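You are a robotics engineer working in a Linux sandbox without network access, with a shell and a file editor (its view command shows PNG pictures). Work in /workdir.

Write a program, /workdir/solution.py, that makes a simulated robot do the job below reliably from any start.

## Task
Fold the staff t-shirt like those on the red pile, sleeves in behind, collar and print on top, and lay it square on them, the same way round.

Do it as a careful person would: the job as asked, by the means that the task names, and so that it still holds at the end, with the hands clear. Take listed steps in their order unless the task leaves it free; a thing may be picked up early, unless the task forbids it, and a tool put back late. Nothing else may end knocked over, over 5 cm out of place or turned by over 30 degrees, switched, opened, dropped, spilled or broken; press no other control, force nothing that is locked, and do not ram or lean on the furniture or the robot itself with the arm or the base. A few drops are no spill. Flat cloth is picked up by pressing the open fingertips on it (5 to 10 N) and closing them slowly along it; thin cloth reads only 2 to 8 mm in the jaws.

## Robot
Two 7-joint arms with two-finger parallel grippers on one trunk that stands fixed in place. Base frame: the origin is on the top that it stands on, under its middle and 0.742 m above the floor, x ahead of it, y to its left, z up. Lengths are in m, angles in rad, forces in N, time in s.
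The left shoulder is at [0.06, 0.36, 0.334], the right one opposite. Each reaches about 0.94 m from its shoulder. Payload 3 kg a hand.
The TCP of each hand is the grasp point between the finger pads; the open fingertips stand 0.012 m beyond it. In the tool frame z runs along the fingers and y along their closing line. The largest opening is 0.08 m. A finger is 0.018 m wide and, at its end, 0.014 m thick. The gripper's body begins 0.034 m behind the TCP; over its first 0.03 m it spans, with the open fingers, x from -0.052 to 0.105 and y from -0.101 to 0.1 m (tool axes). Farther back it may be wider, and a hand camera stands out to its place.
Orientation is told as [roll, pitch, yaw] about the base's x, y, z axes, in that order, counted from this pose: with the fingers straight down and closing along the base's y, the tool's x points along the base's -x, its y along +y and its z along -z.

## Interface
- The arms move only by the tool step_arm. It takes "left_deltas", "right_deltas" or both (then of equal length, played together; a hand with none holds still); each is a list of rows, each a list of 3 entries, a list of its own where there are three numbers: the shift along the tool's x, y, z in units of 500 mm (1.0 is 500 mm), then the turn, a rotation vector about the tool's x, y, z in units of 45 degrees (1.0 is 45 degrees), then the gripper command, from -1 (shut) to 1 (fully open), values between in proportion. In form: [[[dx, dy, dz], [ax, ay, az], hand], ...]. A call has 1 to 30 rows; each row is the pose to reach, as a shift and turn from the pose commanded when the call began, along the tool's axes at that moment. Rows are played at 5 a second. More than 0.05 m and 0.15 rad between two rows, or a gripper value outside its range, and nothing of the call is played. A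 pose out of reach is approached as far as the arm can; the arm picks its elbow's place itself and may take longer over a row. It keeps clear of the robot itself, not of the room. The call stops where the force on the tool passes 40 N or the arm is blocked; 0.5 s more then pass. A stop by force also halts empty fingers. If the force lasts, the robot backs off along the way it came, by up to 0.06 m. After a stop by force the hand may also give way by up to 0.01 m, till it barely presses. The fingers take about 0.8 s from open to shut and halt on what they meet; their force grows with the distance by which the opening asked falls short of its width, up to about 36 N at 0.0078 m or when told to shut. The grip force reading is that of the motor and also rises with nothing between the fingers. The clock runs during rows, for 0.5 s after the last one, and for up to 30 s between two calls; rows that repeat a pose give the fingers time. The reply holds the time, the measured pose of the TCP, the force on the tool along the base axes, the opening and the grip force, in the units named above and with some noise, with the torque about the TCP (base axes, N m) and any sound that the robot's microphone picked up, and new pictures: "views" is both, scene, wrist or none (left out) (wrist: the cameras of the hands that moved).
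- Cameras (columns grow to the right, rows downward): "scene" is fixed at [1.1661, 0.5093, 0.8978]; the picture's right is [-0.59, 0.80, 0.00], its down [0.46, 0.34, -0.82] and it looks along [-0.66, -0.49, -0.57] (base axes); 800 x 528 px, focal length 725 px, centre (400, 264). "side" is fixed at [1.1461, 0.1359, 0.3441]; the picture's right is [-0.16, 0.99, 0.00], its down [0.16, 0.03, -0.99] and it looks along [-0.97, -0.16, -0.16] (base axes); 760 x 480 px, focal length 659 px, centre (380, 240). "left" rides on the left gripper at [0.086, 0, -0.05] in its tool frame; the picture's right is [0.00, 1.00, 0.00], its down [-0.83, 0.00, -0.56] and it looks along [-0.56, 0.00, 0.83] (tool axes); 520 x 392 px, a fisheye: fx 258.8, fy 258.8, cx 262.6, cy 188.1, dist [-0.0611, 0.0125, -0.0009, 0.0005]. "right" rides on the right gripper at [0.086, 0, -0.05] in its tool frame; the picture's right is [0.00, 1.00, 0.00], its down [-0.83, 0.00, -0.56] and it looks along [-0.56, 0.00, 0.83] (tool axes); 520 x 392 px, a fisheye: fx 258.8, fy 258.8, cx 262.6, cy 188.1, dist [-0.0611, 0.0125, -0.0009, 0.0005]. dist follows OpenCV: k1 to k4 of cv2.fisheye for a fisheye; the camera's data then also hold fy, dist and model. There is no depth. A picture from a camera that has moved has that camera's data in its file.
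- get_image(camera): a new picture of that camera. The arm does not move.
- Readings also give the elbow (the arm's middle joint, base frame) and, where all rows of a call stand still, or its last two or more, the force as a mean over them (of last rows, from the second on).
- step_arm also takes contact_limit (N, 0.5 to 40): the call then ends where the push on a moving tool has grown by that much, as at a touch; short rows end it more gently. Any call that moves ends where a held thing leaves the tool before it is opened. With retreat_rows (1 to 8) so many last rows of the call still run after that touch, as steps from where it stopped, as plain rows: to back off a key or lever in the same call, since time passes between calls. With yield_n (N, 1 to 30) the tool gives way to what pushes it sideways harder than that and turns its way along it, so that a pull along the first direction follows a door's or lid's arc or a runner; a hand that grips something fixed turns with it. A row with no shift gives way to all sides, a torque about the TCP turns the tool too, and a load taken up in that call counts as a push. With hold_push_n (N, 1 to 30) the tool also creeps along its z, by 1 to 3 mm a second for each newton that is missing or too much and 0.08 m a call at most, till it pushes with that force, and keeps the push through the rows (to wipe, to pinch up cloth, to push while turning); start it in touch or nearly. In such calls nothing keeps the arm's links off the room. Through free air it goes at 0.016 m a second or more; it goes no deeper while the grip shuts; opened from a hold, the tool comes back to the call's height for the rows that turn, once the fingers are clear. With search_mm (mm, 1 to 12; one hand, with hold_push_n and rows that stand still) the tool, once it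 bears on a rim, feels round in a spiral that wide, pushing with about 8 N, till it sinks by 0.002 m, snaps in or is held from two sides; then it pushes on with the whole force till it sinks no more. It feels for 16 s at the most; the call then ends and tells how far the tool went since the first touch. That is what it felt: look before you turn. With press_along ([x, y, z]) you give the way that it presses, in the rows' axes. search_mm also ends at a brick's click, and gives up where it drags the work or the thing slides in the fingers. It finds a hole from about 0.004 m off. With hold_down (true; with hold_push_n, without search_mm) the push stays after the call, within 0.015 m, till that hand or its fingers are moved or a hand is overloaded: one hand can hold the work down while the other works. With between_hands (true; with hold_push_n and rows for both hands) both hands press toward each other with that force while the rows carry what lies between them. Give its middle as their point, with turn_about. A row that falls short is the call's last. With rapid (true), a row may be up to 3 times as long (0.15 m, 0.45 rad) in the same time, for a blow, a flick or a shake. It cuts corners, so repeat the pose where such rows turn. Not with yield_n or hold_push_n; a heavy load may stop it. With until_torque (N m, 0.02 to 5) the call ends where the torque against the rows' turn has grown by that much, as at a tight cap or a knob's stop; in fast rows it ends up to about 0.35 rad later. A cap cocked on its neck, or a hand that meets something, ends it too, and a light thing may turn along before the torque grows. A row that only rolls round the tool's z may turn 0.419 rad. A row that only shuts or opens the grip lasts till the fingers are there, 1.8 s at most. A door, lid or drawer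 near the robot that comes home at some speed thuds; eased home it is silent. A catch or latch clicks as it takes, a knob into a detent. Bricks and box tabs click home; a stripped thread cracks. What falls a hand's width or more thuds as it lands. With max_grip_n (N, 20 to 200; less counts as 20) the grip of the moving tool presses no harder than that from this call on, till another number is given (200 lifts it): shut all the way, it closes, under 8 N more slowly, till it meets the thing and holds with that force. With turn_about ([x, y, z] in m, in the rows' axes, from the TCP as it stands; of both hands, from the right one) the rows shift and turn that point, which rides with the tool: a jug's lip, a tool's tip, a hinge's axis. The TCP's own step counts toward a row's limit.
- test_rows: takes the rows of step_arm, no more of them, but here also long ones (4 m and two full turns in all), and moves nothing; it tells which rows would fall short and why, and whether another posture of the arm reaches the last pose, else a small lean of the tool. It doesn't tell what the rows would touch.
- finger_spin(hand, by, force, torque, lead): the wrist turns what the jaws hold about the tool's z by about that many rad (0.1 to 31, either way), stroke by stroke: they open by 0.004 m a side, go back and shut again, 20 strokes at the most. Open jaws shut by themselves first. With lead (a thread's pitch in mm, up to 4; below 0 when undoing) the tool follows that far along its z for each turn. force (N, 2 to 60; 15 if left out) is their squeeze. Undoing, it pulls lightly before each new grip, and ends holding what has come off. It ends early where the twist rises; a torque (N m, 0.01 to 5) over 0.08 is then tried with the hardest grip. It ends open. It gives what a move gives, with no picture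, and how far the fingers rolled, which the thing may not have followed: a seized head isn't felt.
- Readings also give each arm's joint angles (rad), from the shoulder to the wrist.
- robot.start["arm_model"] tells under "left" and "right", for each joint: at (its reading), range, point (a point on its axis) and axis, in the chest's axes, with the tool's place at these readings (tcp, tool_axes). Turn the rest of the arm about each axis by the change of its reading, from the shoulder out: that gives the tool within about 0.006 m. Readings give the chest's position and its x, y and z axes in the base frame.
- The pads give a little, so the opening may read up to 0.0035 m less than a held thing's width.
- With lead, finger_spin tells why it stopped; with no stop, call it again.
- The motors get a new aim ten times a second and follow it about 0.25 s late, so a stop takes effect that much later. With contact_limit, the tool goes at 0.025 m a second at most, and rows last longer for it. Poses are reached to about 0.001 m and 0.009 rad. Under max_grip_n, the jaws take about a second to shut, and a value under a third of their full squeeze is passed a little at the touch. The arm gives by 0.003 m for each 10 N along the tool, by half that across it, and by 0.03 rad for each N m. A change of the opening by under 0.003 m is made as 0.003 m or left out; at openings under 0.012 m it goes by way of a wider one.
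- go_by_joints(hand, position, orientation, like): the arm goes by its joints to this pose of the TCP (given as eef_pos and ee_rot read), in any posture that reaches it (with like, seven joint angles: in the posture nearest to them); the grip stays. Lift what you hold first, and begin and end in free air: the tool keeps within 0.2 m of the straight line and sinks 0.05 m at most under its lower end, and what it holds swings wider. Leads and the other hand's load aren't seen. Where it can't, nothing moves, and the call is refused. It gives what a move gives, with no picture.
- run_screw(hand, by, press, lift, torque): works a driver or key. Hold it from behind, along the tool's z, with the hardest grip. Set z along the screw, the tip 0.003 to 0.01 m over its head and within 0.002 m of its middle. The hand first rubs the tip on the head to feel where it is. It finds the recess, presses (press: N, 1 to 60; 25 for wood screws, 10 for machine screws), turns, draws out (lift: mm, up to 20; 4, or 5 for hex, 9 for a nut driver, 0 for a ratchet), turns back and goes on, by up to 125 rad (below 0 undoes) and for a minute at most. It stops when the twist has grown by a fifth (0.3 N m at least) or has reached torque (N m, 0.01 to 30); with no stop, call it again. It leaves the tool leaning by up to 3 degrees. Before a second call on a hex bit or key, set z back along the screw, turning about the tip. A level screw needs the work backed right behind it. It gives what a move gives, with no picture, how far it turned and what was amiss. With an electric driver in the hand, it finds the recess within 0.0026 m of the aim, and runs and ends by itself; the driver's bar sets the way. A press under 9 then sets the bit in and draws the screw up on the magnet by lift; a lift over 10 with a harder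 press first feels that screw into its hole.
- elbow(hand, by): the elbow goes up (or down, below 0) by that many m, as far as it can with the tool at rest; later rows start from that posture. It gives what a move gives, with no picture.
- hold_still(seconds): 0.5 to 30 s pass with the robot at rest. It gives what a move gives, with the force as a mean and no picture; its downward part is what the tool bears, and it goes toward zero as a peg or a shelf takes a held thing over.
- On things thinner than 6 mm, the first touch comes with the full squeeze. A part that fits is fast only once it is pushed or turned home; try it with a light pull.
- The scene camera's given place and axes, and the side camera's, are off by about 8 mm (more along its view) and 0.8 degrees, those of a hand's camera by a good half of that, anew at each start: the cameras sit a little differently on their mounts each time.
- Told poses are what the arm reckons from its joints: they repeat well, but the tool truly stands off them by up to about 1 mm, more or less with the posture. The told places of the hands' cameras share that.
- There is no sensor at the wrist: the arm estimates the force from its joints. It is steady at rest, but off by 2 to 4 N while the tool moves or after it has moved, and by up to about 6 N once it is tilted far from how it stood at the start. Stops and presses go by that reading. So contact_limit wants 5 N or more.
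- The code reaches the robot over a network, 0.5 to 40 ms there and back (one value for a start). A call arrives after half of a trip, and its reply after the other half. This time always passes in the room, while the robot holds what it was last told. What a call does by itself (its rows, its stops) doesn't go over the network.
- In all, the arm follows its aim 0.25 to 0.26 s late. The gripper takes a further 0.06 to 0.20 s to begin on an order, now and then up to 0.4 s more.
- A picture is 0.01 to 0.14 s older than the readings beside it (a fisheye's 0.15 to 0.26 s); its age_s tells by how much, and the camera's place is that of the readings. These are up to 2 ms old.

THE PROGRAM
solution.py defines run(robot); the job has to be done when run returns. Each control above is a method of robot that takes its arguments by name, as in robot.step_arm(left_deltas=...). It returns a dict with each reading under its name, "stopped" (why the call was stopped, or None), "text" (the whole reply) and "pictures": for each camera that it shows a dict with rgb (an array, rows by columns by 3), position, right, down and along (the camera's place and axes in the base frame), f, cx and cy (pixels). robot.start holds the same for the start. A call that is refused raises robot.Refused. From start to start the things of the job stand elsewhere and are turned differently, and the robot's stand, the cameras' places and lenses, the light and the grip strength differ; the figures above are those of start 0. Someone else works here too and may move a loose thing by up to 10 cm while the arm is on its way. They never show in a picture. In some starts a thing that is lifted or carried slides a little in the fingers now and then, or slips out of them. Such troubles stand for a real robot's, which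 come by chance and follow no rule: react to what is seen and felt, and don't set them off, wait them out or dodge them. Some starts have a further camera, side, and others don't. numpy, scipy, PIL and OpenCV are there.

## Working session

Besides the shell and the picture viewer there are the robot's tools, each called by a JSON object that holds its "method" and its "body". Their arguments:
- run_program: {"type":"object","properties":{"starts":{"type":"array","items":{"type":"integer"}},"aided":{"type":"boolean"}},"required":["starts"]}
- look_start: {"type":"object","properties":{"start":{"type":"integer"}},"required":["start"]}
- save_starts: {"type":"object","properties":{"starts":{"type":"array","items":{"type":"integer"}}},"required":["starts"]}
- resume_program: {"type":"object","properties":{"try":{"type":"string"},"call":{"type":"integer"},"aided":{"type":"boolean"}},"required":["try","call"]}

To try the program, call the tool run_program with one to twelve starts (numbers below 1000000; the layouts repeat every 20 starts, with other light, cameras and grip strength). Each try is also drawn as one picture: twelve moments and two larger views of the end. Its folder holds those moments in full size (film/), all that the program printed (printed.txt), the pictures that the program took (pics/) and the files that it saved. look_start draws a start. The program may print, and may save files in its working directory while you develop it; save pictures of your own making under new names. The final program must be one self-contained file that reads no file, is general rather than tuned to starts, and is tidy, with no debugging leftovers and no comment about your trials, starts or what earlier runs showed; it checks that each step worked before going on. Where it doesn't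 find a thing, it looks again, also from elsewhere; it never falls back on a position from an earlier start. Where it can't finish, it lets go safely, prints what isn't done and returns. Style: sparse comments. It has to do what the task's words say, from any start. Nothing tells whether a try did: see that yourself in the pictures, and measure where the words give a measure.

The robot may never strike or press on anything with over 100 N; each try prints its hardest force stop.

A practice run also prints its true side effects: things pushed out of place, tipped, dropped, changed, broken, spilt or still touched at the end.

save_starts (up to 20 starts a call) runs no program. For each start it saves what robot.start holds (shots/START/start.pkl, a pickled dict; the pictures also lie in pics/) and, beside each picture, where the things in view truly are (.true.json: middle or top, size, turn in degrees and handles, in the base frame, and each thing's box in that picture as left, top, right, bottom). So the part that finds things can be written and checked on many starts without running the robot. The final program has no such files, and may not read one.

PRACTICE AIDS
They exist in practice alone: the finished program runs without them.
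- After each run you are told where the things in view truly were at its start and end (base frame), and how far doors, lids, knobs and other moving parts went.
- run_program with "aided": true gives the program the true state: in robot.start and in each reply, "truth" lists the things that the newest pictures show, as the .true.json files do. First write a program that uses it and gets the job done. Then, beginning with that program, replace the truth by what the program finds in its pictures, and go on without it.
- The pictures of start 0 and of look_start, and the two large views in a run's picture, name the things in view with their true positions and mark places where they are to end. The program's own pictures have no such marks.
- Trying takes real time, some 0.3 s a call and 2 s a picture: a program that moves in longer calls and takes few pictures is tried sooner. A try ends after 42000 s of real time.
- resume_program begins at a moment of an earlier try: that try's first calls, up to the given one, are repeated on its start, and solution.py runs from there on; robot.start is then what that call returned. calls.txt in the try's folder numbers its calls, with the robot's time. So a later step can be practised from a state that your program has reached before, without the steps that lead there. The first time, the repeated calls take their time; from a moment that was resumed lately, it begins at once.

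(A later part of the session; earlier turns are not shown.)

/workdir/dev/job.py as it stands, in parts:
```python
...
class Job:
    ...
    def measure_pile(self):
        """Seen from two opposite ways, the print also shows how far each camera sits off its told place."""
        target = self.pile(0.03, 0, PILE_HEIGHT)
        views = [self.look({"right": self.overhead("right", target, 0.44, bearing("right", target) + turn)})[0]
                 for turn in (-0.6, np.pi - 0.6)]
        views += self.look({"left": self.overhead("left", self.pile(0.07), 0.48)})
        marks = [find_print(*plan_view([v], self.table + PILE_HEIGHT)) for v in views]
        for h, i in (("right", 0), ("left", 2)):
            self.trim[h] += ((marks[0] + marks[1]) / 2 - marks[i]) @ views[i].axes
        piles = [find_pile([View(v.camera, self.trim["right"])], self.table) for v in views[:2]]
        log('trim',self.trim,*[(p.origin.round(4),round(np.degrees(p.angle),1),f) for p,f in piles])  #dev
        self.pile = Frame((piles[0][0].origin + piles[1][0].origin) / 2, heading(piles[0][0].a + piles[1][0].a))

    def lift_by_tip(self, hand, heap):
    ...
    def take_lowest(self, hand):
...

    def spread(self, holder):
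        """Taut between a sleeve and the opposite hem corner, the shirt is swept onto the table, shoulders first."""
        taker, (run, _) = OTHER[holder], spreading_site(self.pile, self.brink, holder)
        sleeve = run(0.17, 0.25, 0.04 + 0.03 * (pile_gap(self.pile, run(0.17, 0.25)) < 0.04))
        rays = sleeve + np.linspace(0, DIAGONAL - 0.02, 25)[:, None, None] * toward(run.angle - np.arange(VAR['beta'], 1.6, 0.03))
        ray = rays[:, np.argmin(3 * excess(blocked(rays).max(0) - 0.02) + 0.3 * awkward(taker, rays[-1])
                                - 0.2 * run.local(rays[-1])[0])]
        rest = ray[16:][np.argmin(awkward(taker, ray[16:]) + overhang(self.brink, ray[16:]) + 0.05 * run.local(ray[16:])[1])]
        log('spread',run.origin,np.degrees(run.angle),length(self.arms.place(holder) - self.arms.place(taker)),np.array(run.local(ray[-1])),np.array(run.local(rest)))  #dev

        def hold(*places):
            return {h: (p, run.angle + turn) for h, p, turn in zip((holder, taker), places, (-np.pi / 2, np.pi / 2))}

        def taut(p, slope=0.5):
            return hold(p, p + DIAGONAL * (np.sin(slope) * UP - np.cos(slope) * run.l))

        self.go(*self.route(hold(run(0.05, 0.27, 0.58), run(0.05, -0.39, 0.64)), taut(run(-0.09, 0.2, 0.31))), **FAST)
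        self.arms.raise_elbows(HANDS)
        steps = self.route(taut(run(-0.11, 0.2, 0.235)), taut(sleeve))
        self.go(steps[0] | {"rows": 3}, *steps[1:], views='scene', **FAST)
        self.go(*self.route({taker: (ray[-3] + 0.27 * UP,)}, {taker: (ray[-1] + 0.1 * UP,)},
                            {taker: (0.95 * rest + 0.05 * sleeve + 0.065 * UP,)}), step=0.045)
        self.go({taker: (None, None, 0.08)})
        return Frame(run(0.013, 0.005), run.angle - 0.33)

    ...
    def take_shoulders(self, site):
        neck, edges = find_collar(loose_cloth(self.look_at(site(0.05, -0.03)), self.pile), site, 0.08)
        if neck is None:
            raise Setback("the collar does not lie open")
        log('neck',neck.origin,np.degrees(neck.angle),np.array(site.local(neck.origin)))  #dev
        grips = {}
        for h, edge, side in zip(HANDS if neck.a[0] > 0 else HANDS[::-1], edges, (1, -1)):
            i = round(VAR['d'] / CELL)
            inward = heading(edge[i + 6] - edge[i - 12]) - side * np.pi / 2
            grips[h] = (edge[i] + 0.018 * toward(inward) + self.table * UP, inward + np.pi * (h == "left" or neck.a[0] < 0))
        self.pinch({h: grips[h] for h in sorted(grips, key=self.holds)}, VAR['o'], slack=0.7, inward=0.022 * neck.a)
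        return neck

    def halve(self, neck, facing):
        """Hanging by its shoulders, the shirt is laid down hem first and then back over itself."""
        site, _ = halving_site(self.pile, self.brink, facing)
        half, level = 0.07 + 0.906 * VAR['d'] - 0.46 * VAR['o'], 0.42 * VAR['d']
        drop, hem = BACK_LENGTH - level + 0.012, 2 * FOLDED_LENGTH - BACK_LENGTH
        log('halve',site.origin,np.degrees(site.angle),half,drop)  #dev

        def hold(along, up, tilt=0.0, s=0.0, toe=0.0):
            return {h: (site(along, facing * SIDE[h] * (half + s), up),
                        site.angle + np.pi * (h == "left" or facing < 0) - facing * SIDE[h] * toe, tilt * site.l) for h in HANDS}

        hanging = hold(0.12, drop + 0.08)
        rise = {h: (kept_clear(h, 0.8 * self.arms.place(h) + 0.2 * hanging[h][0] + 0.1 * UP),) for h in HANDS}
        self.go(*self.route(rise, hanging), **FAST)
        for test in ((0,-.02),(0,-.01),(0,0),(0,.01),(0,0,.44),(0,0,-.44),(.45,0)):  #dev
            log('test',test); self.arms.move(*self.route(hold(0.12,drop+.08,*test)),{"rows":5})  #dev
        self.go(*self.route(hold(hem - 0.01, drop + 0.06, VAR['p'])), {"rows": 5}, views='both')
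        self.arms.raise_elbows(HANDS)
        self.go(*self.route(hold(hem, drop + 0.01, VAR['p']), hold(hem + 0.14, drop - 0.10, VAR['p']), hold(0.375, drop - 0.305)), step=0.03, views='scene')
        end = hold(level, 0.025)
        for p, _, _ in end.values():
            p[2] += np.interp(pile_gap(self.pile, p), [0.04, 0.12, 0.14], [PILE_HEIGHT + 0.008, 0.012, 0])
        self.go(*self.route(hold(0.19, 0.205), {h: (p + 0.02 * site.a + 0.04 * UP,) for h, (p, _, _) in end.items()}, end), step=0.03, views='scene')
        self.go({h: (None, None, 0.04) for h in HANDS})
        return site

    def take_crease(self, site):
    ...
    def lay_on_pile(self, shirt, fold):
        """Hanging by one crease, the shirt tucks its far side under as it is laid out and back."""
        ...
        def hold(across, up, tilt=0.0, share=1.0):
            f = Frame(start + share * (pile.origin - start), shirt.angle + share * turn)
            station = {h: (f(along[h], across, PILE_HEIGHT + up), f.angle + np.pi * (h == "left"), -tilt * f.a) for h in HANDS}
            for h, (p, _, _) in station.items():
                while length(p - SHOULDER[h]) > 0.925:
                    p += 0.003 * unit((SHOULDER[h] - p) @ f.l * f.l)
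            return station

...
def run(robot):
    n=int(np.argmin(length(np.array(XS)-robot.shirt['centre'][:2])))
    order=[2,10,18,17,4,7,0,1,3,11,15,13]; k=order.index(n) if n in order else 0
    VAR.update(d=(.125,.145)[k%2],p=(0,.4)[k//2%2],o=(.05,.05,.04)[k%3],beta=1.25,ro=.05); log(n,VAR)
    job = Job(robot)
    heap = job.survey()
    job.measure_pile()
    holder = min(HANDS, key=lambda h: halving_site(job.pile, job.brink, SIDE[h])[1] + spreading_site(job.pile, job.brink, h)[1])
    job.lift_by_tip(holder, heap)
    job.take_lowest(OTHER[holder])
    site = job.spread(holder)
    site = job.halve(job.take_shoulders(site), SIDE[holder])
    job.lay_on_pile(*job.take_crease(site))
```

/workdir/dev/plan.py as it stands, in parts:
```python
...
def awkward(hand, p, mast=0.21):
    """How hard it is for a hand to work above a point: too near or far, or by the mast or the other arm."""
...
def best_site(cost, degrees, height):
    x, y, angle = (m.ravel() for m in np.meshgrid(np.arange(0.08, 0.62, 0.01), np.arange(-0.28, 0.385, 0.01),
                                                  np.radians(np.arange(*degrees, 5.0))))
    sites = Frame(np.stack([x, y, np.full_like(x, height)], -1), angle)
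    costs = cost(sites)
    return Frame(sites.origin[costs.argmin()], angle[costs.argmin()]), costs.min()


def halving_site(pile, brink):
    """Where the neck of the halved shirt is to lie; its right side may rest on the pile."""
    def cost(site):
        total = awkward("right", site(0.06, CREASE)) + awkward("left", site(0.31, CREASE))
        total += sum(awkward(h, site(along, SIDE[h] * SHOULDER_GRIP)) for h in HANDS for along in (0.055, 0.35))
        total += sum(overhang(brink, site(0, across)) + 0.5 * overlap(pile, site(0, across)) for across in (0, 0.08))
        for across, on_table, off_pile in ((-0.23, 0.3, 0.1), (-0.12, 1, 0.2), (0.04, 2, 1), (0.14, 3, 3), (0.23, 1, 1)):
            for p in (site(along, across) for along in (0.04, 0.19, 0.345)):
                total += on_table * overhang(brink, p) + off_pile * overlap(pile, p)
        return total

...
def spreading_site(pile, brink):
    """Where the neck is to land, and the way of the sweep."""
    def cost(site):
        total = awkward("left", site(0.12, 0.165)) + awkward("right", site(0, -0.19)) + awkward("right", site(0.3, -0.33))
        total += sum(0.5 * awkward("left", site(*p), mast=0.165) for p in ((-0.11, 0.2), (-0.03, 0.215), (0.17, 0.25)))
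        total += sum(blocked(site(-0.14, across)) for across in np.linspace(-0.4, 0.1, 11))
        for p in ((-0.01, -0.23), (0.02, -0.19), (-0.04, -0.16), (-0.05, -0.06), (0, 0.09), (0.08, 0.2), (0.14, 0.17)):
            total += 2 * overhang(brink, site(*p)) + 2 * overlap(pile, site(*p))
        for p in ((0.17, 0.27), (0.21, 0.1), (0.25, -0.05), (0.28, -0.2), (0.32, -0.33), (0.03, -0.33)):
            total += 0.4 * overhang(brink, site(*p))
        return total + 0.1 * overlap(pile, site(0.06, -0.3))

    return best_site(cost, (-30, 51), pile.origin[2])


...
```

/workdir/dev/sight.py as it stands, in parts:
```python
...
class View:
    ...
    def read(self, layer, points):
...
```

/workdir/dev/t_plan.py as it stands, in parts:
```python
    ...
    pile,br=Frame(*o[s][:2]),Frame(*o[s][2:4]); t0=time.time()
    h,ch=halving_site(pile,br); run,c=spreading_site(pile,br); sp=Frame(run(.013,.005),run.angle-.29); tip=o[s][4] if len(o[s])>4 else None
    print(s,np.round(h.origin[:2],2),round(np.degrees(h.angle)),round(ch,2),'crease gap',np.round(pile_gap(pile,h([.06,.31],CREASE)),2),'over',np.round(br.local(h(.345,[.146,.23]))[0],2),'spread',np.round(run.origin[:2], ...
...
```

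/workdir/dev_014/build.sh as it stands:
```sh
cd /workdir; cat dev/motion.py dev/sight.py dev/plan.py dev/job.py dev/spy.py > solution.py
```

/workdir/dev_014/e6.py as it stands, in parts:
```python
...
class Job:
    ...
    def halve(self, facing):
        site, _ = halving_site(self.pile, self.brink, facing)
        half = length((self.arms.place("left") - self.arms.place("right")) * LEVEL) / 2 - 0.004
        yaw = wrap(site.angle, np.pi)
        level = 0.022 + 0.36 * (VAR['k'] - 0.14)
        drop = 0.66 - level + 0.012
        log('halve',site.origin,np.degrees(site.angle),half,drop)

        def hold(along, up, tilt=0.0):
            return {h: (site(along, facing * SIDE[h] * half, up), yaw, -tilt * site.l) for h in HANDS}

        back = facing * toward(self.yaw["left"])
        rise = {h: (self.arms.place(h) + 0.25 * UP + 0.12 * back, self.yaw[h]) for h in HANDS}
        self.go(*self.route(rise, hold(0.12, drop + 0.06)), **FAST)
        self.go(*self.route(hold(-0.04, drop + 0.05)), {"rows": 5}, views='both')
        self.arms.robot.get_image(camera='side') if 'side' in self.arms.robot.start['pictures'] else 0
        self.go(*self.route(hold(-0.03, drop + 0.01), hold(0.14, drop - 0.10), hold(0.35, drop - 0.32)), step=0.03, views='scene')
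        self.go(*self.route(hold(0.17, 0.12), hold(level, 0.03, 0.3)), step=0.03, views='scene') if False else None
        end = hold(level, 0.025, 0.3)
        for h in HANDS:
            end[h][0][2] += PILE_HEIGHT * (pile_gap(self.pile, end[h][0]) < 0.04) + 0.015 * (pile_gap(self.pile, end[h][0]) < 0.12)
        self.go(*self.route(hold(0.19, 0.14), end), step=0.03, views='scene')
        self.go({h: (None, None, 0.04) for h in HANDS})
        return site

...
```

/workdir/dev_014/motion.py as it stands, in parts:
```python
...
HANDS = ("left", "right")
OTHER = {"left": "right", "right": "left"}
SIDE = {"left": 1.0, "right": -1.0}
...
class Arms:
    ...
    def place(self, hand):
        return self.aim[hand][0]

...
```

```bash
cd /workdir && for f in why.sh mont.py pick.py tr.py hem.py t_collar.py fin.py jl.py ortho.py; do echo "### $f"; cat dev/$f; done
```

```text
### why.sh
# why.sh run : troubles in each log
for d in runs/$1_start*; do echo "== ${d#*start} $(grep '^collar' $d/log.txt | cut -c7-12 | tr -d '\n')"; grep -v 'truth\|state' $d/log.txt | grep 'short by\|Setback\|Error\|REFUSED\|^setback\|stopped in' | grep -v 'changed by as much\|raise Set' | sed 's/, approached as far as the arm can//' | cut -c1-${2:-260}; done
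### mont.py
import sys; sys.path.insert(0,'/workdir/dev')
from vis import *
import os
if os.path.exists("/workdir/v/a.jpg"): os.remove("/workdir/v/a.jpg")
# usage: mont.py ncols height files...
n=int(sys.argv[1]);H=int(sys.argv[2]);ims=[]
for f in [f for f in sys.argv[3:] if os.path.exists(f)]:
    im=cv2.imread(f); im=cv2.resize(im,(im.shape[1]*H//im.shape[0],H),interpolation=cv2.INTER_AREA if H<im.shape[0] else cv2.INTER_CUBIC)
    p=f.split('/'); cv2.putText(im,p[1].split('_')[-1][5:]+' '+p[-1][:-4] if len(p)>2 else f,(4,14),0,0.5,(0,255,0),1); ims.append(im)
cv2.imwrite('/workdir/v/a.jpg',grid(ims,n),[1,90])
### pick.py
# pick.py run fnpattern index cam starts... -> prints picture files of the index-th call whose fn matches and has pictures
import sys,re,os,glob
def pick(run,pat,idx,cam,s):
    d=f'runs/{run}_start{s}'; c=[]
    for l in open(d+'/log.txt'):
        m=re.match(r'# (\d+) (\S+)',l)
        if m and re.search(pat,m[2]):
            fs=[f for k in(['left','right'] if cam=='hand' else [cam]) for f in glob.glob(f'{d}/c{int(m[1]):03d}_{k}.png')]
            if fs: c.append(fs[0])
    return c if idx=='all' else c[int(idx):][:1] if -len(c)<=int(idx) else []
if __name__=='__main__':
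    print(*[f for s in sys.argv[5:] for i in sys.argv[3].split(',') for f in pick(*sys.argv[1:3],i,sys.argv[4],s)])
def truths(d):
    import ast
    T={};n=0
    for l in open(d+'/log.txt'):
        if l.startswith('# '): n=int(l.split()[1])
        elif l.startswith('   truth'): T[n]=ast.literal_eval(l[9:])
    return T
def at(f):
    T=truths(os.path.dirname(f)); n=int(os.path.basename(f)[1:4]); return T[max(k for k in T if k<=n)]
### tr.py
# tr.py run fnpattern starts...: truth keypoints after the matching calls
import sys,re,ast,numpy as np
def cm(p): return '('+','.join(str(int(round(x*100))) for x in p)+')'
for s in sys.argv[3:]:
    print('==',s); cur=None
    for l in open(f'runs/{sys.argv[1]}_start{s}/log.txt'):
        m=re.match(r'# (\d+) (\S+)',l)
        if m: cur=l if re.search(sys.argv[2],m[2]) else None
        elif cur and l.startswith('   truth'):
            t=ast.literal_eval(l[9:]); hs=' '.join(h+cm(ast.literal_eval(p))+f'w{float(w)*1000:.0f}' for h,p,w in re.findall(r'([lr])(\[.*?\]) w([\d.]+)',cur))
            print(cur.split()[1],hs,*[n+cm(c) for n,c in zip(('H0','H1','S2','S3'),t['own_corners'])],'N'+cm(t['neck']))
### hem.py
# hem.py run [starts]: truth keypoints in the halving frame (cm), and in the pile frame at the end
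import sys,re,ast,glob,json,numpy as np
run=sys.argv[1]
starts=sys.argv[2:] or sorted((d.split('start')[1] for d in glob.glob(f'runs/{run}_start*')),key=int)
def loc(p,o,a,z=False):
    d=np.array(p[:2])-o[:2]; v=[d@[np.cos(a),np.sin(a)],d@[-np.sin(a),np.cos(a)]]+([p[2]] if z else [])
    return '('+','.join('%.0f'%(100*x) for x in v)+')'
def show(t,o,a,z=False): return ' '.join(n+loc(c,o,a,z) for n,c in zip(('H0','H1','S2','S3','N'),t['own_corners']+[t['neck']]))
for s in starts:
    L=open(f'runs/{run}_start{s}/log.txt').read().split('\n'); o=None; rows=[]; cur=''; last=None
    for l in L:
        m=re.match(r'halve (\[.*?\]) (\S+)',l)
        if m: o=np.array(eval(m[1])); a=np.radians(float(m[2])); rows=[]
        if l.startswith('# '): cur=l
        if l.startswith('   truth'):
            last=ast.literal_eval(l[9:])
            if o is not None and 'halve' in cur.split()[2]: rows.append((cur,last))
    if not rows: continue
    print('==',s,*[l for l in L if re.match(r'\d+ \{',l)])
    hang=[r for r in rows if r[1]['neck'][2]>.5]
    if hang: print('  hang',show(hang[-1][1],o,a,1),'hand',[loc(eval(p),o,a,1) for p in re.findall(r'[lr](\[.*?\]) w',hang[-1][0])])
    print('  half',show(rows[-1][1],o,a),*[l[:6]+l[l.rindex('] ',0,l.rindex('[')):] for l in L if l.startswith('crease')][-1:])
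    if 'lay_on_pile' in '\n'.join(L):
        P=[t for t in json.load(open(f'shots/{int(s)%20}/pics/000_scene.true.json'))['things'] if t['name'].startswith('folded')][0]
        o=np.array(P['centre']); a=np.radians(P['yaw']-90)
        print('  end ',show(last,o,a),'corners',*[loc(c,o,a) for c in last['corners']],'top',last['top_z'],'open',last['lies_open'])
### t_collar.py
# t_collar.py run [starts]: rectified post-spread view with what find_collar makes of it
import sys,re,glob; sys.path.insert(0,'dev')
from ortho import *; from pick import *
log=lambda *a:print(*a,end=' ')
exec(''.join(open(f'dev/{n}.py').read() for n in('motion','sight','plan')))
o=pickle.load(open('dev/layouts.pkl','rb'));ims=[]; run=sys.argv[1]
for s in sys.argv[2:] or sorted((d.split('start')[1] for d in glob.glob(f'runs/{run}_start*')),key=int):
    d=f'runs/{run}_start{s}/'; L=open(d+'log.txt').read(); pile=Frame(*o[int(s)%20][:2])
    for m in re.finditer(r'\nspread (\[.*?\]) (\S+)',L):
        R=Frame(eval(m[1]),np.radians(float(m[2]))); F=Frame(R(0.013,0.005),R.angle-.29)
        n=re.search(r'# (\d+) look/photo.*\[\'',L[m.end():])
        if not n: continue
        c=[f for f in glob.glob(d+f'c{int(n[1]):03d}_*.png') if 'scene' not in f]; f=min(c,key=lambda f:length(load(f)['position'][:2]-F.origin[:2]))
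        print('\n',s,end=' '); mask=loose_cloth([View(load(f))],pile); neck,edges=find_collar(mask,F,0.08)
        im=ortho(f,F(.08),F.angle,F.origin[2]+.005,half=(.22,.36),res=.0015); px=lambda p:(int(240+F.local(p)[1]/.0015),int((.14+F.local(p)[0])/.0015))
        t=at(f); cv2.circle(im,px(np.array(t['neck'])),3,(255,255,0),-1); print('true',np.round(F.local(np.array(t['neck'])),3),end=' ')
        if neck:
            cv2.line(im,px(neck()),px(neck(.1)),(0,255,0)); print('err',np.round(neck.local(np.array(t['neck'])),3),round(np.degrees(wrap(neck.angle-F.angle))),end='')
            for e in edges:
                for i in (0,50,66): cv2.circle(im,px(e[i]),2,(0,255,255),-1)
        cv2.putText(im,s,(5,20),0,.7,(0,255,0),2); ims.append(im)
cv2.imwrite('v/a.jpg',grid(ims,4)[...,::-1],[1,94])
### fin.py
# fin.py run starts: half fold and final state, rectified, with the true pile box
import sys,re,ast; sys.path.insert(0,'dev')
from vis import *; from ortho import ortho; from pick import *
run=sys.argv[1]; ims=[]
for s in sys.argv[2:]:
    d=f'runs/{run}_start{s}'; L=open(d+'/log.txt').read()
    P=[t for t in json.load(open(f'shots/{int(s)%20}/pics/000_scene.true.json'))['things'] if t['name'].startswith('folded')][0]
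    print(P); print(re.search('trim.*',L)[0][-130:])
    o,a=re.search(r'\nhalve (\[.*?\]) (\S+)',L).groups(); o=np.array(eval(o)); a=np.radians(float(a))
    f=pick(run,'look/photo',6,'right',s)[0]; print(at(f))
    ims.append(ortho(f,o+.165*np.array([np.cos(a),np.sin(a),0]),a,.01,(.25,.3),box=[(.372,.286)]))
    f=pick(run,'look/photo',-1,'right',s)[0]; print(at(f))
    for g,z in((pick(run,'look/photo',1,'right',s)[0],.035),(f,.045)): ims.append(ortho(g,P['centre'],np.radians(P['yaw']-90),z,box=[(.372,.286)]))
cv2.imwrite('v/a.jpg',grid(ims,3)[...,::-1],[1,92])
### jl.py
import sys,re,ast; sys.path.insert(0,'dev')
from vis import *
exec(''.join(open(f'dev/{n}.py').read() for n in('motion','sight','plan')))
src=open('dev/fake.py').read(); exec(src[src.index('def rod'):src.index('def ik')])
for s in sys.argv[3:]:
  M=pickle.load(open(f'shots/{int(s)%20}/start.pkl','rb'))['arm_model']; print('==',s)
  for l in open(f'runs/{sys.argv[1]}_start{s}/log.txt'):
    if l.startswith('# '): cur=l.split()[1:3]
    elif l.startswith('   state') and re.search(sys.argv[2],cur[1]):
        q=[np.array(eval(x)) for x in re.findall(r'\((\[.*?\])',l)]; out=[]; sp=[]; mo=[]
        for h,qq in zip(HANDS,q):
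            p,R,J,P=fk(M[h],qq); y,t=yaw_and_tilt(R); L,_=limbs(h,p,R); mo.append(L.copy())
            out.append(f"{h[0]} q{np.round(qq,1).tolist()} y{y:.1f} t{np.round(t[:2],1).tolist()} de{length(P[3]-L[10]):.2f}")
            L[7:11]=[L[7]+f*(P[3]-L[7]) for f in(0,.33,.66,1)]; L[11]=(P[3]+SHOULDER[h])/2; sp.append(L)
        g=[length(a[0][:,None]-a[1])-LIMB_RADII[:,None]-LIMB_RADII for a in(sp,mo)]
        print(cur[0],cur[1][-12:],*out,'gap %.3f %.3f'%(g[0].min(),g[1].min()),*np.unravel_index(g[0].argmin(),g[0].shape))
### ortho.py
import sys; sys.path.insert(0,'/workdir/dev')
from vis import *
def ortho(path,c0,ang,z,half=(0.25,0.25),res=0.001,box=None):
    c=load(path); a=np.array([np.cos(ang),np.sin(ang),0]); l=np.array([-a[1],a[0],0]); o=np.array([c0[0],c0[1],z])
    im=plane(c,o-half[0]*a-half[1]*l,l,a,2*half[1],2*half[0],res).copy()
    px=lambda u,v:(int(round((v+half[1])/res)),int(round((u+half[0])/res)))
    for b,col in zip(box or [],[(0,255,0),(0,255,255)]): cv2.rectangle(im,px(-b[0]/2,-b[1]/2),px(b[0]/2,b[1]/2),col,1)
    return im
```

```bash
cd /workdir && python3 - <<'E'
import re
s=open('dev/job.py').read()
s=s.replace('''    def spread(self, holder):''','''    def spread(self):''')
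s=s.replace('''        taker, (run, _) = OTHER[holder], spreading_site(self.pile, self.brink, holder)
''','''        run = spreading_site(self.pile, self.brink)
''')
s=s.replace('awkward(taker,','awkward("right",').replace('{taker:','{"right":').replace('self.arms.place(holder) - self.arms.place(taker)','self.arms.place("left") - self.arms.place("right")').replace('zip((holder, taker), places','zip(HANDS, places')
s=s.replace('''zip(HANDS if neck.a[0] > 0 else HANDS[::-1], edges, (1, -1)):''','''zip(HANDS, edges):''').replace('for h, edge, side in zip(HANDS, edges)','for h, edge in zip(HANDS, edges)').replace('- side * np.pi / 2','- SIDE[h] * np.pi / 2').replace('(h == "left" or neck.a[0] < 0)','(h == "left")')
s=s.replace('def halve(self, neck, facing):','def halve(self):').replace('site, _ = halving_site(self.pile, self.brink, facing)','site = halving_site(self.pile, self.brink)')
s=s.replace('facing * SIDE[h]','SIDE[h]').replace('(h == "left" or facing < 0)','(h == "left")')
i=s.index('    holder = min(HANDS')
s=s[:i]+'''    job.lift_by_tip("left", heap)
    job.take_lowest("right")
    job.take_shoulders(job.spread())
    job.lay_on_pile(*job.take_crease(job.halve()))
'''
open('dev/job.py','w').write(s)
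p=open('dev/plan.py').read()
p=p.replace('angle[costs.argmin()]), costs.min()','angle[costs.argmin()])').replace('best_site(cost, (-30, 51)','best_site(cost, (-15, 51)')
open('dev/plan.py','w').write(p)
t=open('dev/t_plan.py').read()
t=t.replace('h,ch=halving_site(pile,br); run,c=spreading_site(pile,br)','h=halving_site(pile,br); run=spreading_site(pile,br); c=ch=0')
open('dev/t_plan.py','w').write(t)
E
grep -n 'facing\|holder\|taker' dev/job.py; sh dev/build.sh; python3 dev/t_plan.py | grep -v tip; python3 dev/fake.py 2 10 18 17 4 7 0 1 3 11 15 13 16
```

```text
0 [ 0.22 -0.04] 15 0 crease gap [0.16 0.15] over [-0.06 -0.07] spread [0.3  0.29] -15 0
1 [0.21 0.07] 0 0 crease gap [0.25 0.29] over [-0.02 -0.02] spread [0.31 0.31] -15 0
2 [ 0.28 -0.24] 45 0 crease gap [0.23 0.17] over [-0.03 -0.02] spread [ 0.29 -0.1 ] 10 0
3 [ 0.22 -0.09] 25 0 crease gap [0.2  0.31] over [-0.1  -0.12] spread [0.3  0.29] -15 0
4 [ 0.26 -0.26] 40 0 crease gap [0.22 0.16] over [-0.02 -0.02] spread [ 0.28 -0.08] 10 0
5 [ 0.3  -0.23] 50 0 crease gap [0.29 0.33] over [-0.06 -0.07] spread [ 0.31 -0.1 ] 15 0
6 [ 0.23 -0.04] 10 0 crease gap [0.17 0.16] over [-0.02 -0.02] spread [0.3  0.28] -15 0
7 [ 0.31 -0.22] 55 0 crease gap [0.29 0.26] over [-0.07 -0.08] spread [ 0.31 -0.09] 15 0
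8 [ 0.21 -0.08] 25 0 crease gap [0.24 0.36] over [-0.12 -0.14] spread [0.31 0.33] -10 0
9 [0.22 0.07] -5 0 crease gap [0.27 0.29] over [-0.02 -0.02] spread [0.34 0.34] -15 0
10 [ 0.3  -0.22] 50 0 crease gap [0.25 0.28] over [-0.02 -0.02] spread [ 0.28 -0.05] 15 0
11 [ 0.27 -0.03] 15 0 crease gap [0.17 0.17] over [-0.02 -0.02] spread [0.3  0.29] -15 0
12 [ 0.32 -0.21] 60 0 crease gap [0.23 0.2 ] over [-0.06 -0.07] spread [ 0.29 -0.1 ] 10 0
13 [0.21 0.04] 5 0 crease gap [0.17 0.16] over [-0.03 -0.02] spread [0.3  0.34] -5 0
14 [ 0.28 -0.24] 45 0 crease gap [0.21 0.16] over [-0.07 -0.07] spread [ 0.27 -0.04] 15 0
15 [ 0.23 -0.01] 15 0 crease gap [0.15 0.12] over [-0.02 -0.03] spread [0.3  0.29] -15 0
16 [ 0.3  -0.22] 50 0 crease gap [0.21 0.14] over [-0.06 -0.05] spread [ 0.29 -0.1 ] 10 0
17 [ 0.3  -0.24] 50 0 crease gap [0.22 0.27] over [-0.03 -0.03] spread [ 0.28 -0.05] 15 0
18 [ 0.23 -0.09] 30 0 crease gap [0.34 0.31] over [-0.05 -0.05] spread [ 0.32 -0.02] 0 0
19 [0.28 0.18] -10 0 crease gap [0.34 0.29] over [-0.03 -0.02] spread [0.35 0.34] -15 0
2 129 52 10.3
10 128 52 10.3
18 129 52 9.1
17 131 52 10.0
4 131 52 9.5
7 130 52 10.2
0 139 53 9.6
  IK 38 ['take_crease', 'take_crease', 'look_at', 'look', 'photograph'] left 2 2 0.01 0.03 [0.18, 0.13, 0.13] [2.9, 1.7, -1.6, 2.8, 1.3, 2.0, -2.7]
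1 134 52 9.4
  IK 38 ['take_crease', 'take_crease', 'look_at', 'look', 'photograph'] left 2 2 0.017 0.05 [0.2, 0.08, 0.13] [2.9, 1.7, -1.6, 2.8, 1.5, 1.9, -2.6]
3 133 52 10.0
11 132 52 9.8
15 137 52 9.9
13 134 52 8.3
16 129 52 9.2
```

View /workdir/v/a.jpg

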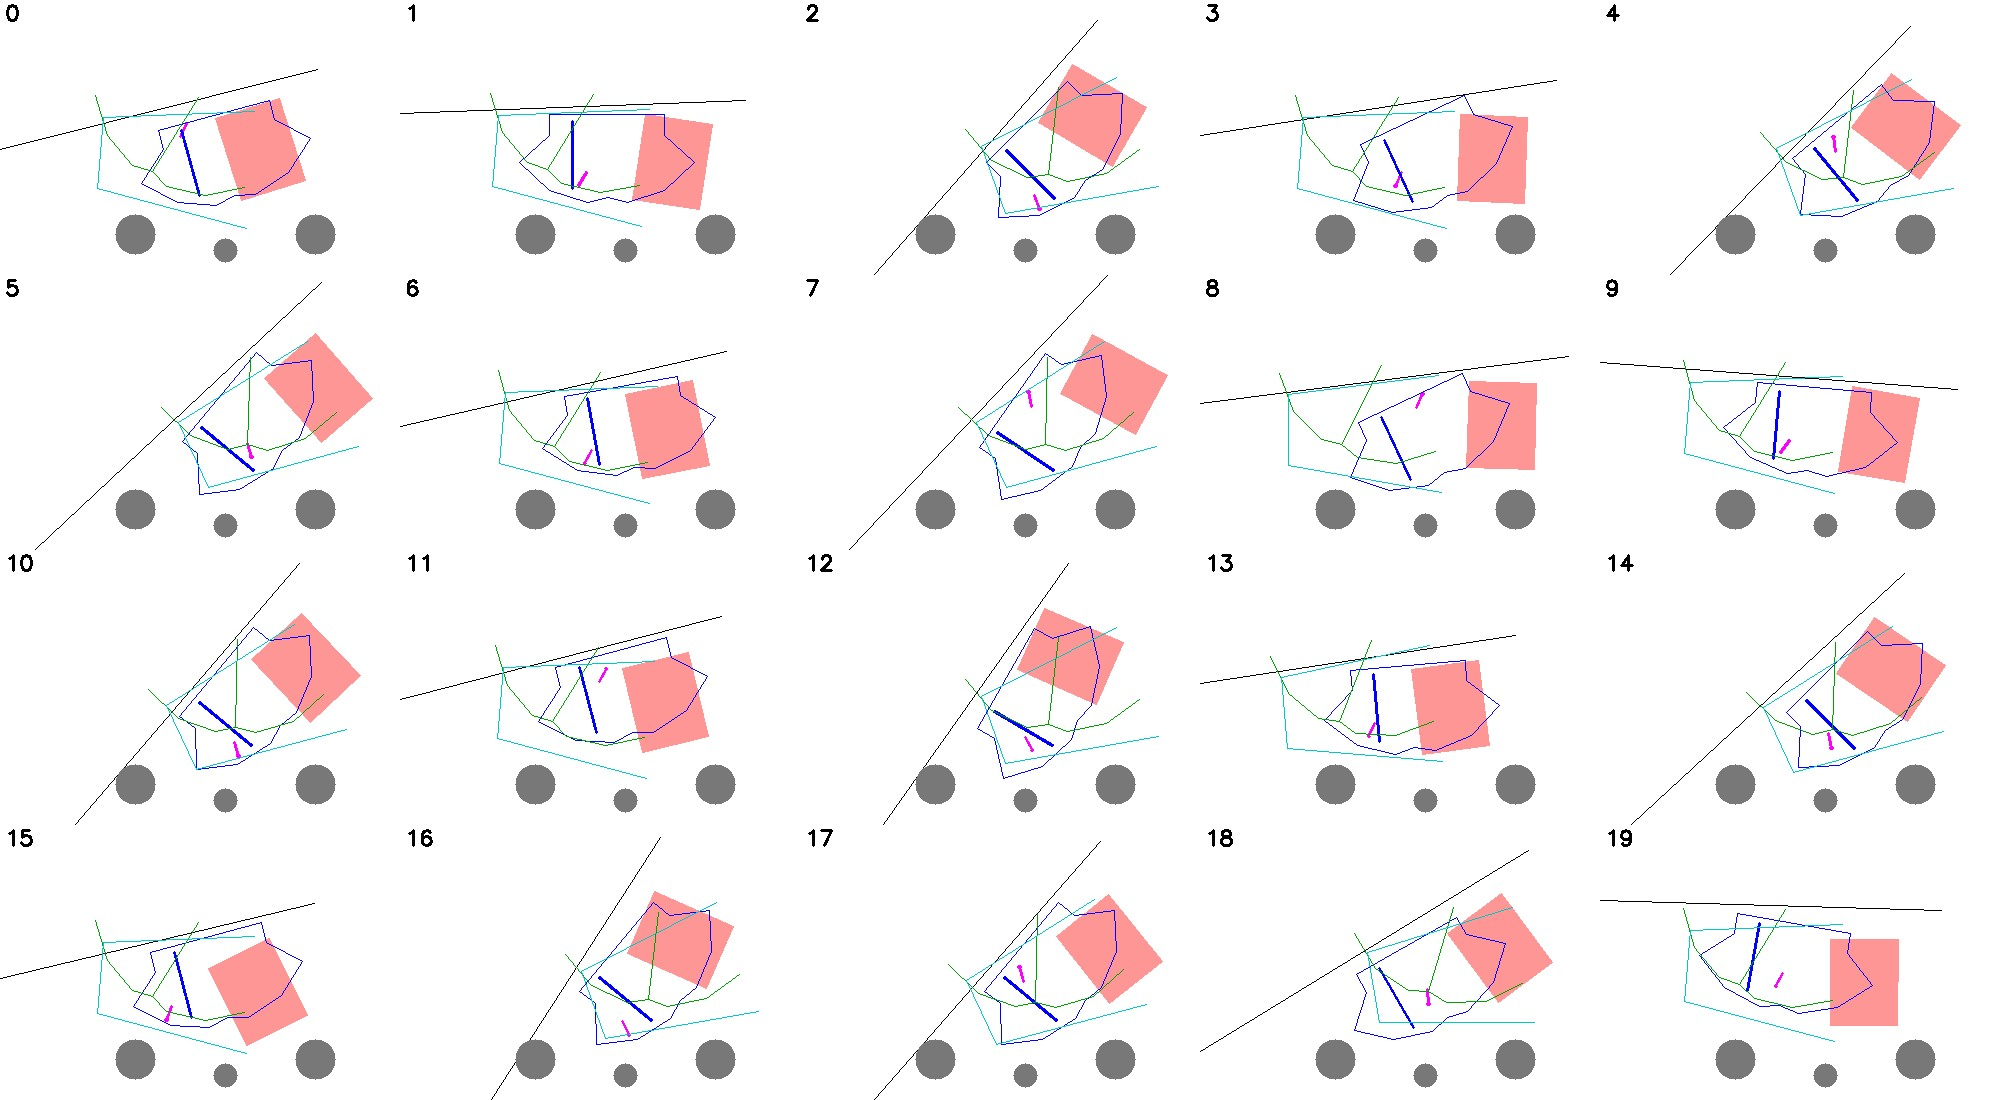

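{"method": "run_program", "body": {"starts": [2,10,18,17,4,7,0,1,3,11,15,13], "aided": true}}

```text
start 2: the program ran to its end; ended at 153 s after 54 calls; force stops 0; side effects: none; picture: runs/015_start2/film.png
truly, at the start (base frame, m): staff t-shirt middle [0.311, 0.008, 0.043], its own corners (two of the hem, then the upper outer ends) [[0.233, 0.062, 0.004], [0.331, 0.015, 0.001], [0.168, -0.036, 0.011], [0.297, 0.098, 0.0]], the middle of its top edge [0.374, -0.088, 0.004], 12% lying open; folded staff t-shirt middle [0.545, -0.277, 0.028], turned 153.0 degrees; folded staff t-shirt middle [0.542, -0.27, 0.009], turned 150.0 degrees
truly, at the end (base frame, m): staff t-shirt middle [0.593, -0.228, 0.057], its own corners (two of the hem, then the upper outer ends) [[0.522, -0.195, 0.041], [0.663, -0.233, 0.062], [0.585, -0.311, 0.053], [0.508, -0.28, 0.04]], the middle of its top edge [0.474, -0.407, 0.04], 29% lying open; folded staff t-shirt middle [0.545, -0.277, 0.028], turned 153.0 degrees; folded staff t-shirt middle [0.542, -0.27, 0.009], turned 150.0 degrees

start 10: the program ran to its end; ended at 152 s after 54 calls; force stops 0; side effects: none; picture: runs/015_start10/film.png
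truly, at the start (base frame, m): staff t-shirt middle [0.314, 0.011, 0.04], its own corners (two of the hem, then the upper outer ends) [[0.237, 0.065, 0.001], [0.335, 0.018, -0.002], [0.172, -0.034, 0.008], [0.3, 0.101, -0.002]], the middle of its top edge [0.377, -0.085, 0.001], 12% lying open; folded staff t-shirt middle [0.54, -0.328, 0.026], turned 136.0 degrees; folded staff t-shirt middle [0.539, -0.32, 0.007], turned 134.0 degrees
truly, at the end (base frame, m): staff t-shirt middle [0.572, -0.314, 0.052], its own corners (two of the hem, then the upper outer ends) [[0.48, -0.34, 0.038], [0.418, -0.368, 0.038], [0.535, -0.37, 0.046], [0.527, -0.315, 0.037]], the middle of its top edge [0.454, -0.437, 0.04], 29% lying open; folded staff t-shirt middle [0.539, -0.328, 0.026], turned 136.0 degrees; folded staff t-shirt middle [0.539, -0.32, 0.007], turned 133.0 degrees

start 18: the program ran to its end; ended at 153 s after 53 calls; force stops 0; side effects: none; picture: runs/015_start18/film.png
truly, at the start (base frame, m): staff t-shirt middle [0.444, 0.007, 0.037], its own corners (two of the hem, then the upper outer ends) [[0.387, 0.083, -0.002], [0.466, 0.008, -0.005], [0.294, 0.009, 0.005], [0.459, 0.097, -0.005]], the middle of its top edge [0.474, -0.103, -0.002], 12% lying open; folded staff t-shirt middle [0.515, -0.31, 0.023], turned 128.0 degrees; folded staff t-shirt middle [0.516, -0.301, 0.003], turned 126.0 degrees
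truly, at the end (base frame, m): staff t-shirt middle [0.523, -0.298, 0.049], its own corners (two of the hem, then the upper outer ends) [[0.437, -0.414, 0.034], [0.382, -0.347, 0.034], [0.495, -0.252, 0.038], [0.473, -0.304, 0.041]], the middle of its top edge [0.386, -0.412, 0.034], 29% lying open; folded staff t-shirt middle [0.515, -0.309, 0.023], turned 128.0 degrees; folded staff t-shirt middle [0.516, -0.301, 0.003], turned 126.0 degrees

start 17: the program ran to its end; ended at 169 s after 55 calls; force stops 0; side effects: none; picture: runs/015_start17/film.png
truly, at the start (base frame, m): staff t-shirt middle [0.3, -0.039, 0.036], its own corners (two of the hem, then the upper outer ends) [[0.377, -0.094, -0.003], [0.279, -0.046, -0.006], [0.443, 0.004, 0.004], [0.313, -0.129, -0.007]], the middle of its top edge [0.238, 0.057, -0.003], 12% lying open; folded staff t-shirt middle [0.515, -0.348, 0.021], turned 131.0 degrees; folded staff t-shirt middle [0.515, -0.34, 0.002], turned 129.0 degrees
truly, at the end (base frame, m): staff t-shirt middle [0.592, -0.31, 0.047], its own corners (two of the hem, then the upper outer ends) [[0.534, -0.271, 0.033], [0.674, -0.327, 0.055], [0.532, -0.372, 0.036], [0.513, -0.316, 0.032]], the middle of its top edge [0.429, -0.437, 0.034], 29% lying open; folded staff t-shirt middle [0.515, -0.348, 0.021], turned 131.0 degrees; folded staff t-shirt middle [0.515, -0.34, 0.002], turned 129.0 degrees

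start 4: the program ran to its end; ended at 156 s after 56 calls; force stops 0; side effects: none; picture: runs/015_start4/film.png
truly, at the start (base frame, m): staff t-shirt middle [0.311, -0.072, 0.041], its own corners (two of the hem, then the upper outer ends) [[0.378, -0.138, 0.002], [0.29, -0.076, -0.001], [0.459, -0.052, 0.009], [0.31, -0.163, -0.002]], the middle of its top edge [0.265, 0.033, 0.002], 12% lying open; folded staff t-shirt middle [0.505, -0.331, 0.027], turned 145.0 degrees; folded staff t-shirt middle [0.503, -0.323, 0.007], turned 142.0 degrees
truly, at the end (base frame, m): staff t-shirt middle [0.53, -0.298, 0.052], its own corners (two of the hem, then the upper outer ends) [[0.44, -0.38, 0.038], [0.367, -0.329, 0.038], [0.47, -0.251, 0.038], [0.515, -0.309, 0.037]], the middle of its top edge [0.438, -0.432, 0.041], 27% lying open; folded staff t-shirt middle [0.504, -0.331, 0.027], turned 145.0 degrees; folded staff t-shirt middle [0.503, -0.323, 0.007], turned 142.0 degrees

start 7: the program ran to its end; ended at 151 s after 53 calls; force stops 0; side effects: none; picture: runs/015_start7/film.png
truly, at the start (base frame, m): staff t-shirt middle [0.398, -0.067, 0.041], its own corners (two of the hem, then the upper outer ends) [[0.471, -0.126, 0.002], [0.377, -0.073, -0.001], [0.543, -0.031, 0.009], [0.406, -0.158, -0.002]], the middle of its top edge [0.341, 0.033, 0.002], 12% lying open; folded staff t-shirt middle [0.58, -0.358, 0.027], turned 155.0 degrees; folded staff t-shirt middle [0.577, -0.35, 0.007], turned 152.0 degrees
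truly, at the end (base frame, m): staff t-shirt middle [0.602, -0.328, 0.049], its own corners (two of the hem, then the upper outer ends) [[0.559, -0.454, 0.038], [0.458, -0.438, 0.046], [0.602, -0.391, 0.054], [0.597, -0.32, 0.045]], the middle of its top edge [0.536, -0.47, 0.043], 30% lying open; folded staff t-shirt middle [0.58, -0.358, 0.027], turned 155.0 degrees; folded staff t-shirt middle [0.577, -0.35, 0.007], turned 152.0 degrees

start 0: the program ran to its end; ended at 170 s after 56 calls; force stops 0; side effects: none; picture: runs/015_start0/film.png
truly, at the start (base frame, m): staff t-shirt middle [0.36, 0.183, 0.042], its own corners (two of the hem, then the upper outer ends) [[0.391, 0.094, 0.003], [0.339, 0.189, 0.0], [0.502, 0.135, 0.01], [0.319, 0.101, -0.001]], the middle of its top edge [0.365, 0.297, 0.003], 12% lying open; folded staff t-shirt middle [0.401, -0.142, 0.028], turned 107.0 degrees; folded staff t-shirt middle [0.405, -0.135, 0.008], turned 104.0 degrees
truly, at the end (base frame, m): staff t-shirt middle [0.477, -0.116, 0.049], its own corners (two of the hem, then the upper outer ends) [[0.56, 0.079, 0.0], [0.67, -0.184, 0.0], [0.387, -0.113, 0.074], [0.32, -0.1, 0.038]], the middle of its top edge [0.376, -0.157, 0.057], 29% lying open; folded staff t-shirt middle [0.401, -0.142, 0.028], turned 107.0 degrees; folded staff t-shirt middle [0.405, -0.135, 0.008], turned 104.0 degrees

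start 1: the program ran to its end; ended at 158 s after 55 calls; force stops 0; side effects: none; picture: runs/015_start1/film.png
truly, at the start (base frame, m): staff t-shirt middle [0.405, 0.124, 0.038], its own corners (two of the hem, then the upper outer ends) [[0.393, 0.218, -0.001], [0.424, 0.114, -0.004], [0.276, 0.199, 0.006], [0.462, 0.196, -0.005]], the middle of its top edge [0.377, 0.013, -0.001], 12% lying open; folded staff t-shirt middle [0.348, -0.193, 0.024], turned 82.0 degrees; folded staff t-shirt middle [0.355, -0.188, 0.004], turned 79.0 degrees
truly, at the end (base frame, m): staff t-shirt middle [0.425, -0.203, 0.048], its own corners (two of the hem, then the upper outer ends) [[0.488, -0.183, 0.035], [0.471, -0.268, 0.07], [0.345, -0.127, 0.064], [0.328, -0.159, 0.035]], the middle of its top edge [0.212, -0.191, 0.035], 30% lying open; folded staff t-shirt middle [0.348, -0.193, 0.024], turned 82.0 degrees; folded staff t-shirt middle [0.355, -0.187, 0.004], turned 79.0 degrees

start 3: the program ran to its end; ended at 150 s after 51 calls; force stops 0; side effects: staff shirt is still touched; picture: runs/015_start3/film.png
truly, at the start (base frame, m): staff t-shirt middle [0.412, 0.079, 0.038], its own corners (two of the hem, then the upper outer ends) [[0.389, 0.171, -0.001], [0.433, 0.072, -0.004], [0.275, 0.138, 0.006], [0.46, 0.157, -0.004]], the middle of its top edge [0.398, -0.034, -0.001], 12% lying open; folded staff t-shirt middle [0.36, -0.266, 0.024], turned 89.0 degrees; folded staff t-shirt middle [0.365, -0.26, 0.004], turned 86.0 degrees
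truly, at the end (base frame, m): staff t-shirt middle [0.46, -0.346, 0.091], its own corners (two of the hem, then the upper outer ends) [[0.484, -0.238, 0.066], [0.482, -0.402, 0.05], [0.367, -0.355, 0.105], [0.431, -0.219, 0.042]], the middle of its top edge [0.344, -0.283, 0.056], 17% lying open; folded staff t-shirt middle [0.36, -0.266, 0.024], turned 89.0 degrees; folded staff t-shirt middle [0.365, -0.26, 0.004], turned 86.0 degrees
EXC

start 11: the program ran to its end; ended at 161 s after 55 calls; force stops 0; side effects: none; picture: runs/015_start11/film.png
truly, at the start (base frame, m): staff t-shirt middle [0.383, 0.114, 0.038], its own corners (two of the hem, then the upper outer ends) [[0.414, 0.025, -0.001], [0.362, 0.12, -0.004], [0.525, 0.066, 0.006], [0.341, 0.033, -0.005]], the middle of its top edge [0.389, 0.229, -0.001], 12% lying open; folded staff t-shirt middle [0.383, -0.163, 0.024], turned 105.0 degrees; folded staff t-shirt middle [0.387, -0.156, 0.004], turned 102.0 degrees
truly, at the end (base frame, m): staff t-shirt middle [0.453, -0.142, 0.05], its own corners (two of the hem, then the upper outer ends) [[0.467, -0.027, 0.035], [0.601, -0.158, 0.001], [0.31, -0.155, 0.055], [0.342, -0.033, 0.045]], the middle of its top edge [0.409, -0.166, 0.047], 25% lying open; folded staff t-shirt middle [0.383, -0.163, 0.024], turned 105.0 degrees; folded staff t-shirt middle [0.387, -0.155, 0.004], turned 102.0 degrees

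start 15: the program ran to its end; ended at 165 s after 57 calls; force stops 0; side effects: none; picture: runs/015_start15/film.png
truly, at the start (base frame, m): staff t-shirt middle [0.374, 0.199, 0.035], its own corners (two of the hem, then the upper outer ends) [[0.345, 0.288, -0.004], [0.395, 0.192, -0.007], [0.233, 0.248, 0.003], [0.417, 0.28, -0.007]], the middle of its top edge [0.368, 0.085, -0.004], 12% lying open; folded staff t-shirt middle [0.329, -0.141, 0.021], turned 117.0 degrees; folded staff t-shirt middle [0.331, -0.133, 0.002], turned 115.0 degrees
truly, at the end (base frame, m): staff t-shirt middle [0.403, -0.108, 0.052], its own corners (two of the hem, then the upper outer ends) [[0.349, 0.02, 0.033], [0.466, -0.138, 0.048], [0.32, -0.158, 0.073], [0.319, -0.038, 0.039]], the middle of its top edge [0.336, -0.162, 0.037], 22% lying open; folded staff t-shirt middle [0.329, -0.141, 0.021], turned 117.0 degrees; folded staff t-shirt middle [0.331, -0.133, 0.002], turned 115.0 degrees

start 13: the program ran to its end; ended at 60 s after 20 calls; force stops 0; side effects: staff shirt is still touched; picture: runs/015_start13/film.png
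truly, at the start (base frame, m): staff t-shirt middle [0.396, 0.184, 0.034], its own corners (two of the hem, then the upper outer ends) [[0.374, 0.276, -0.005], [0.416, 0.176, -0.008], [0.259, 0.245, 0.002], [0.445, 0.261, -0.008]], the middle of its top edge [0.38, 0.071, -0.005], 12% lying open; folded staff t-shirt middle [0.359, -0.103, 0.02], turned 98.0 degrees; folded staff t-shirt middle [0.363, -0.097, 0.0], turned 95.0 degrees
truly, at the end (base frame, m): staff t-shirt middle [0.535, 0.534, -0.322], its own corners (two of the hem, then the upper outer ends) [[0.5, 0.56, -0.696], [0.557, 0.497, -0.472], [0.492, 0.592, 0.023], [0.519, 0.462, -0.576]], the middle of its top edge [0.603, 0.486, -0.213], 5% lying open; press base middle [0.302, 0.566, -0.222], turned 98.0 degrees; noodle press board middle [0.302, 0.566, -0.333], turned 98.0 degrees
EXC
```

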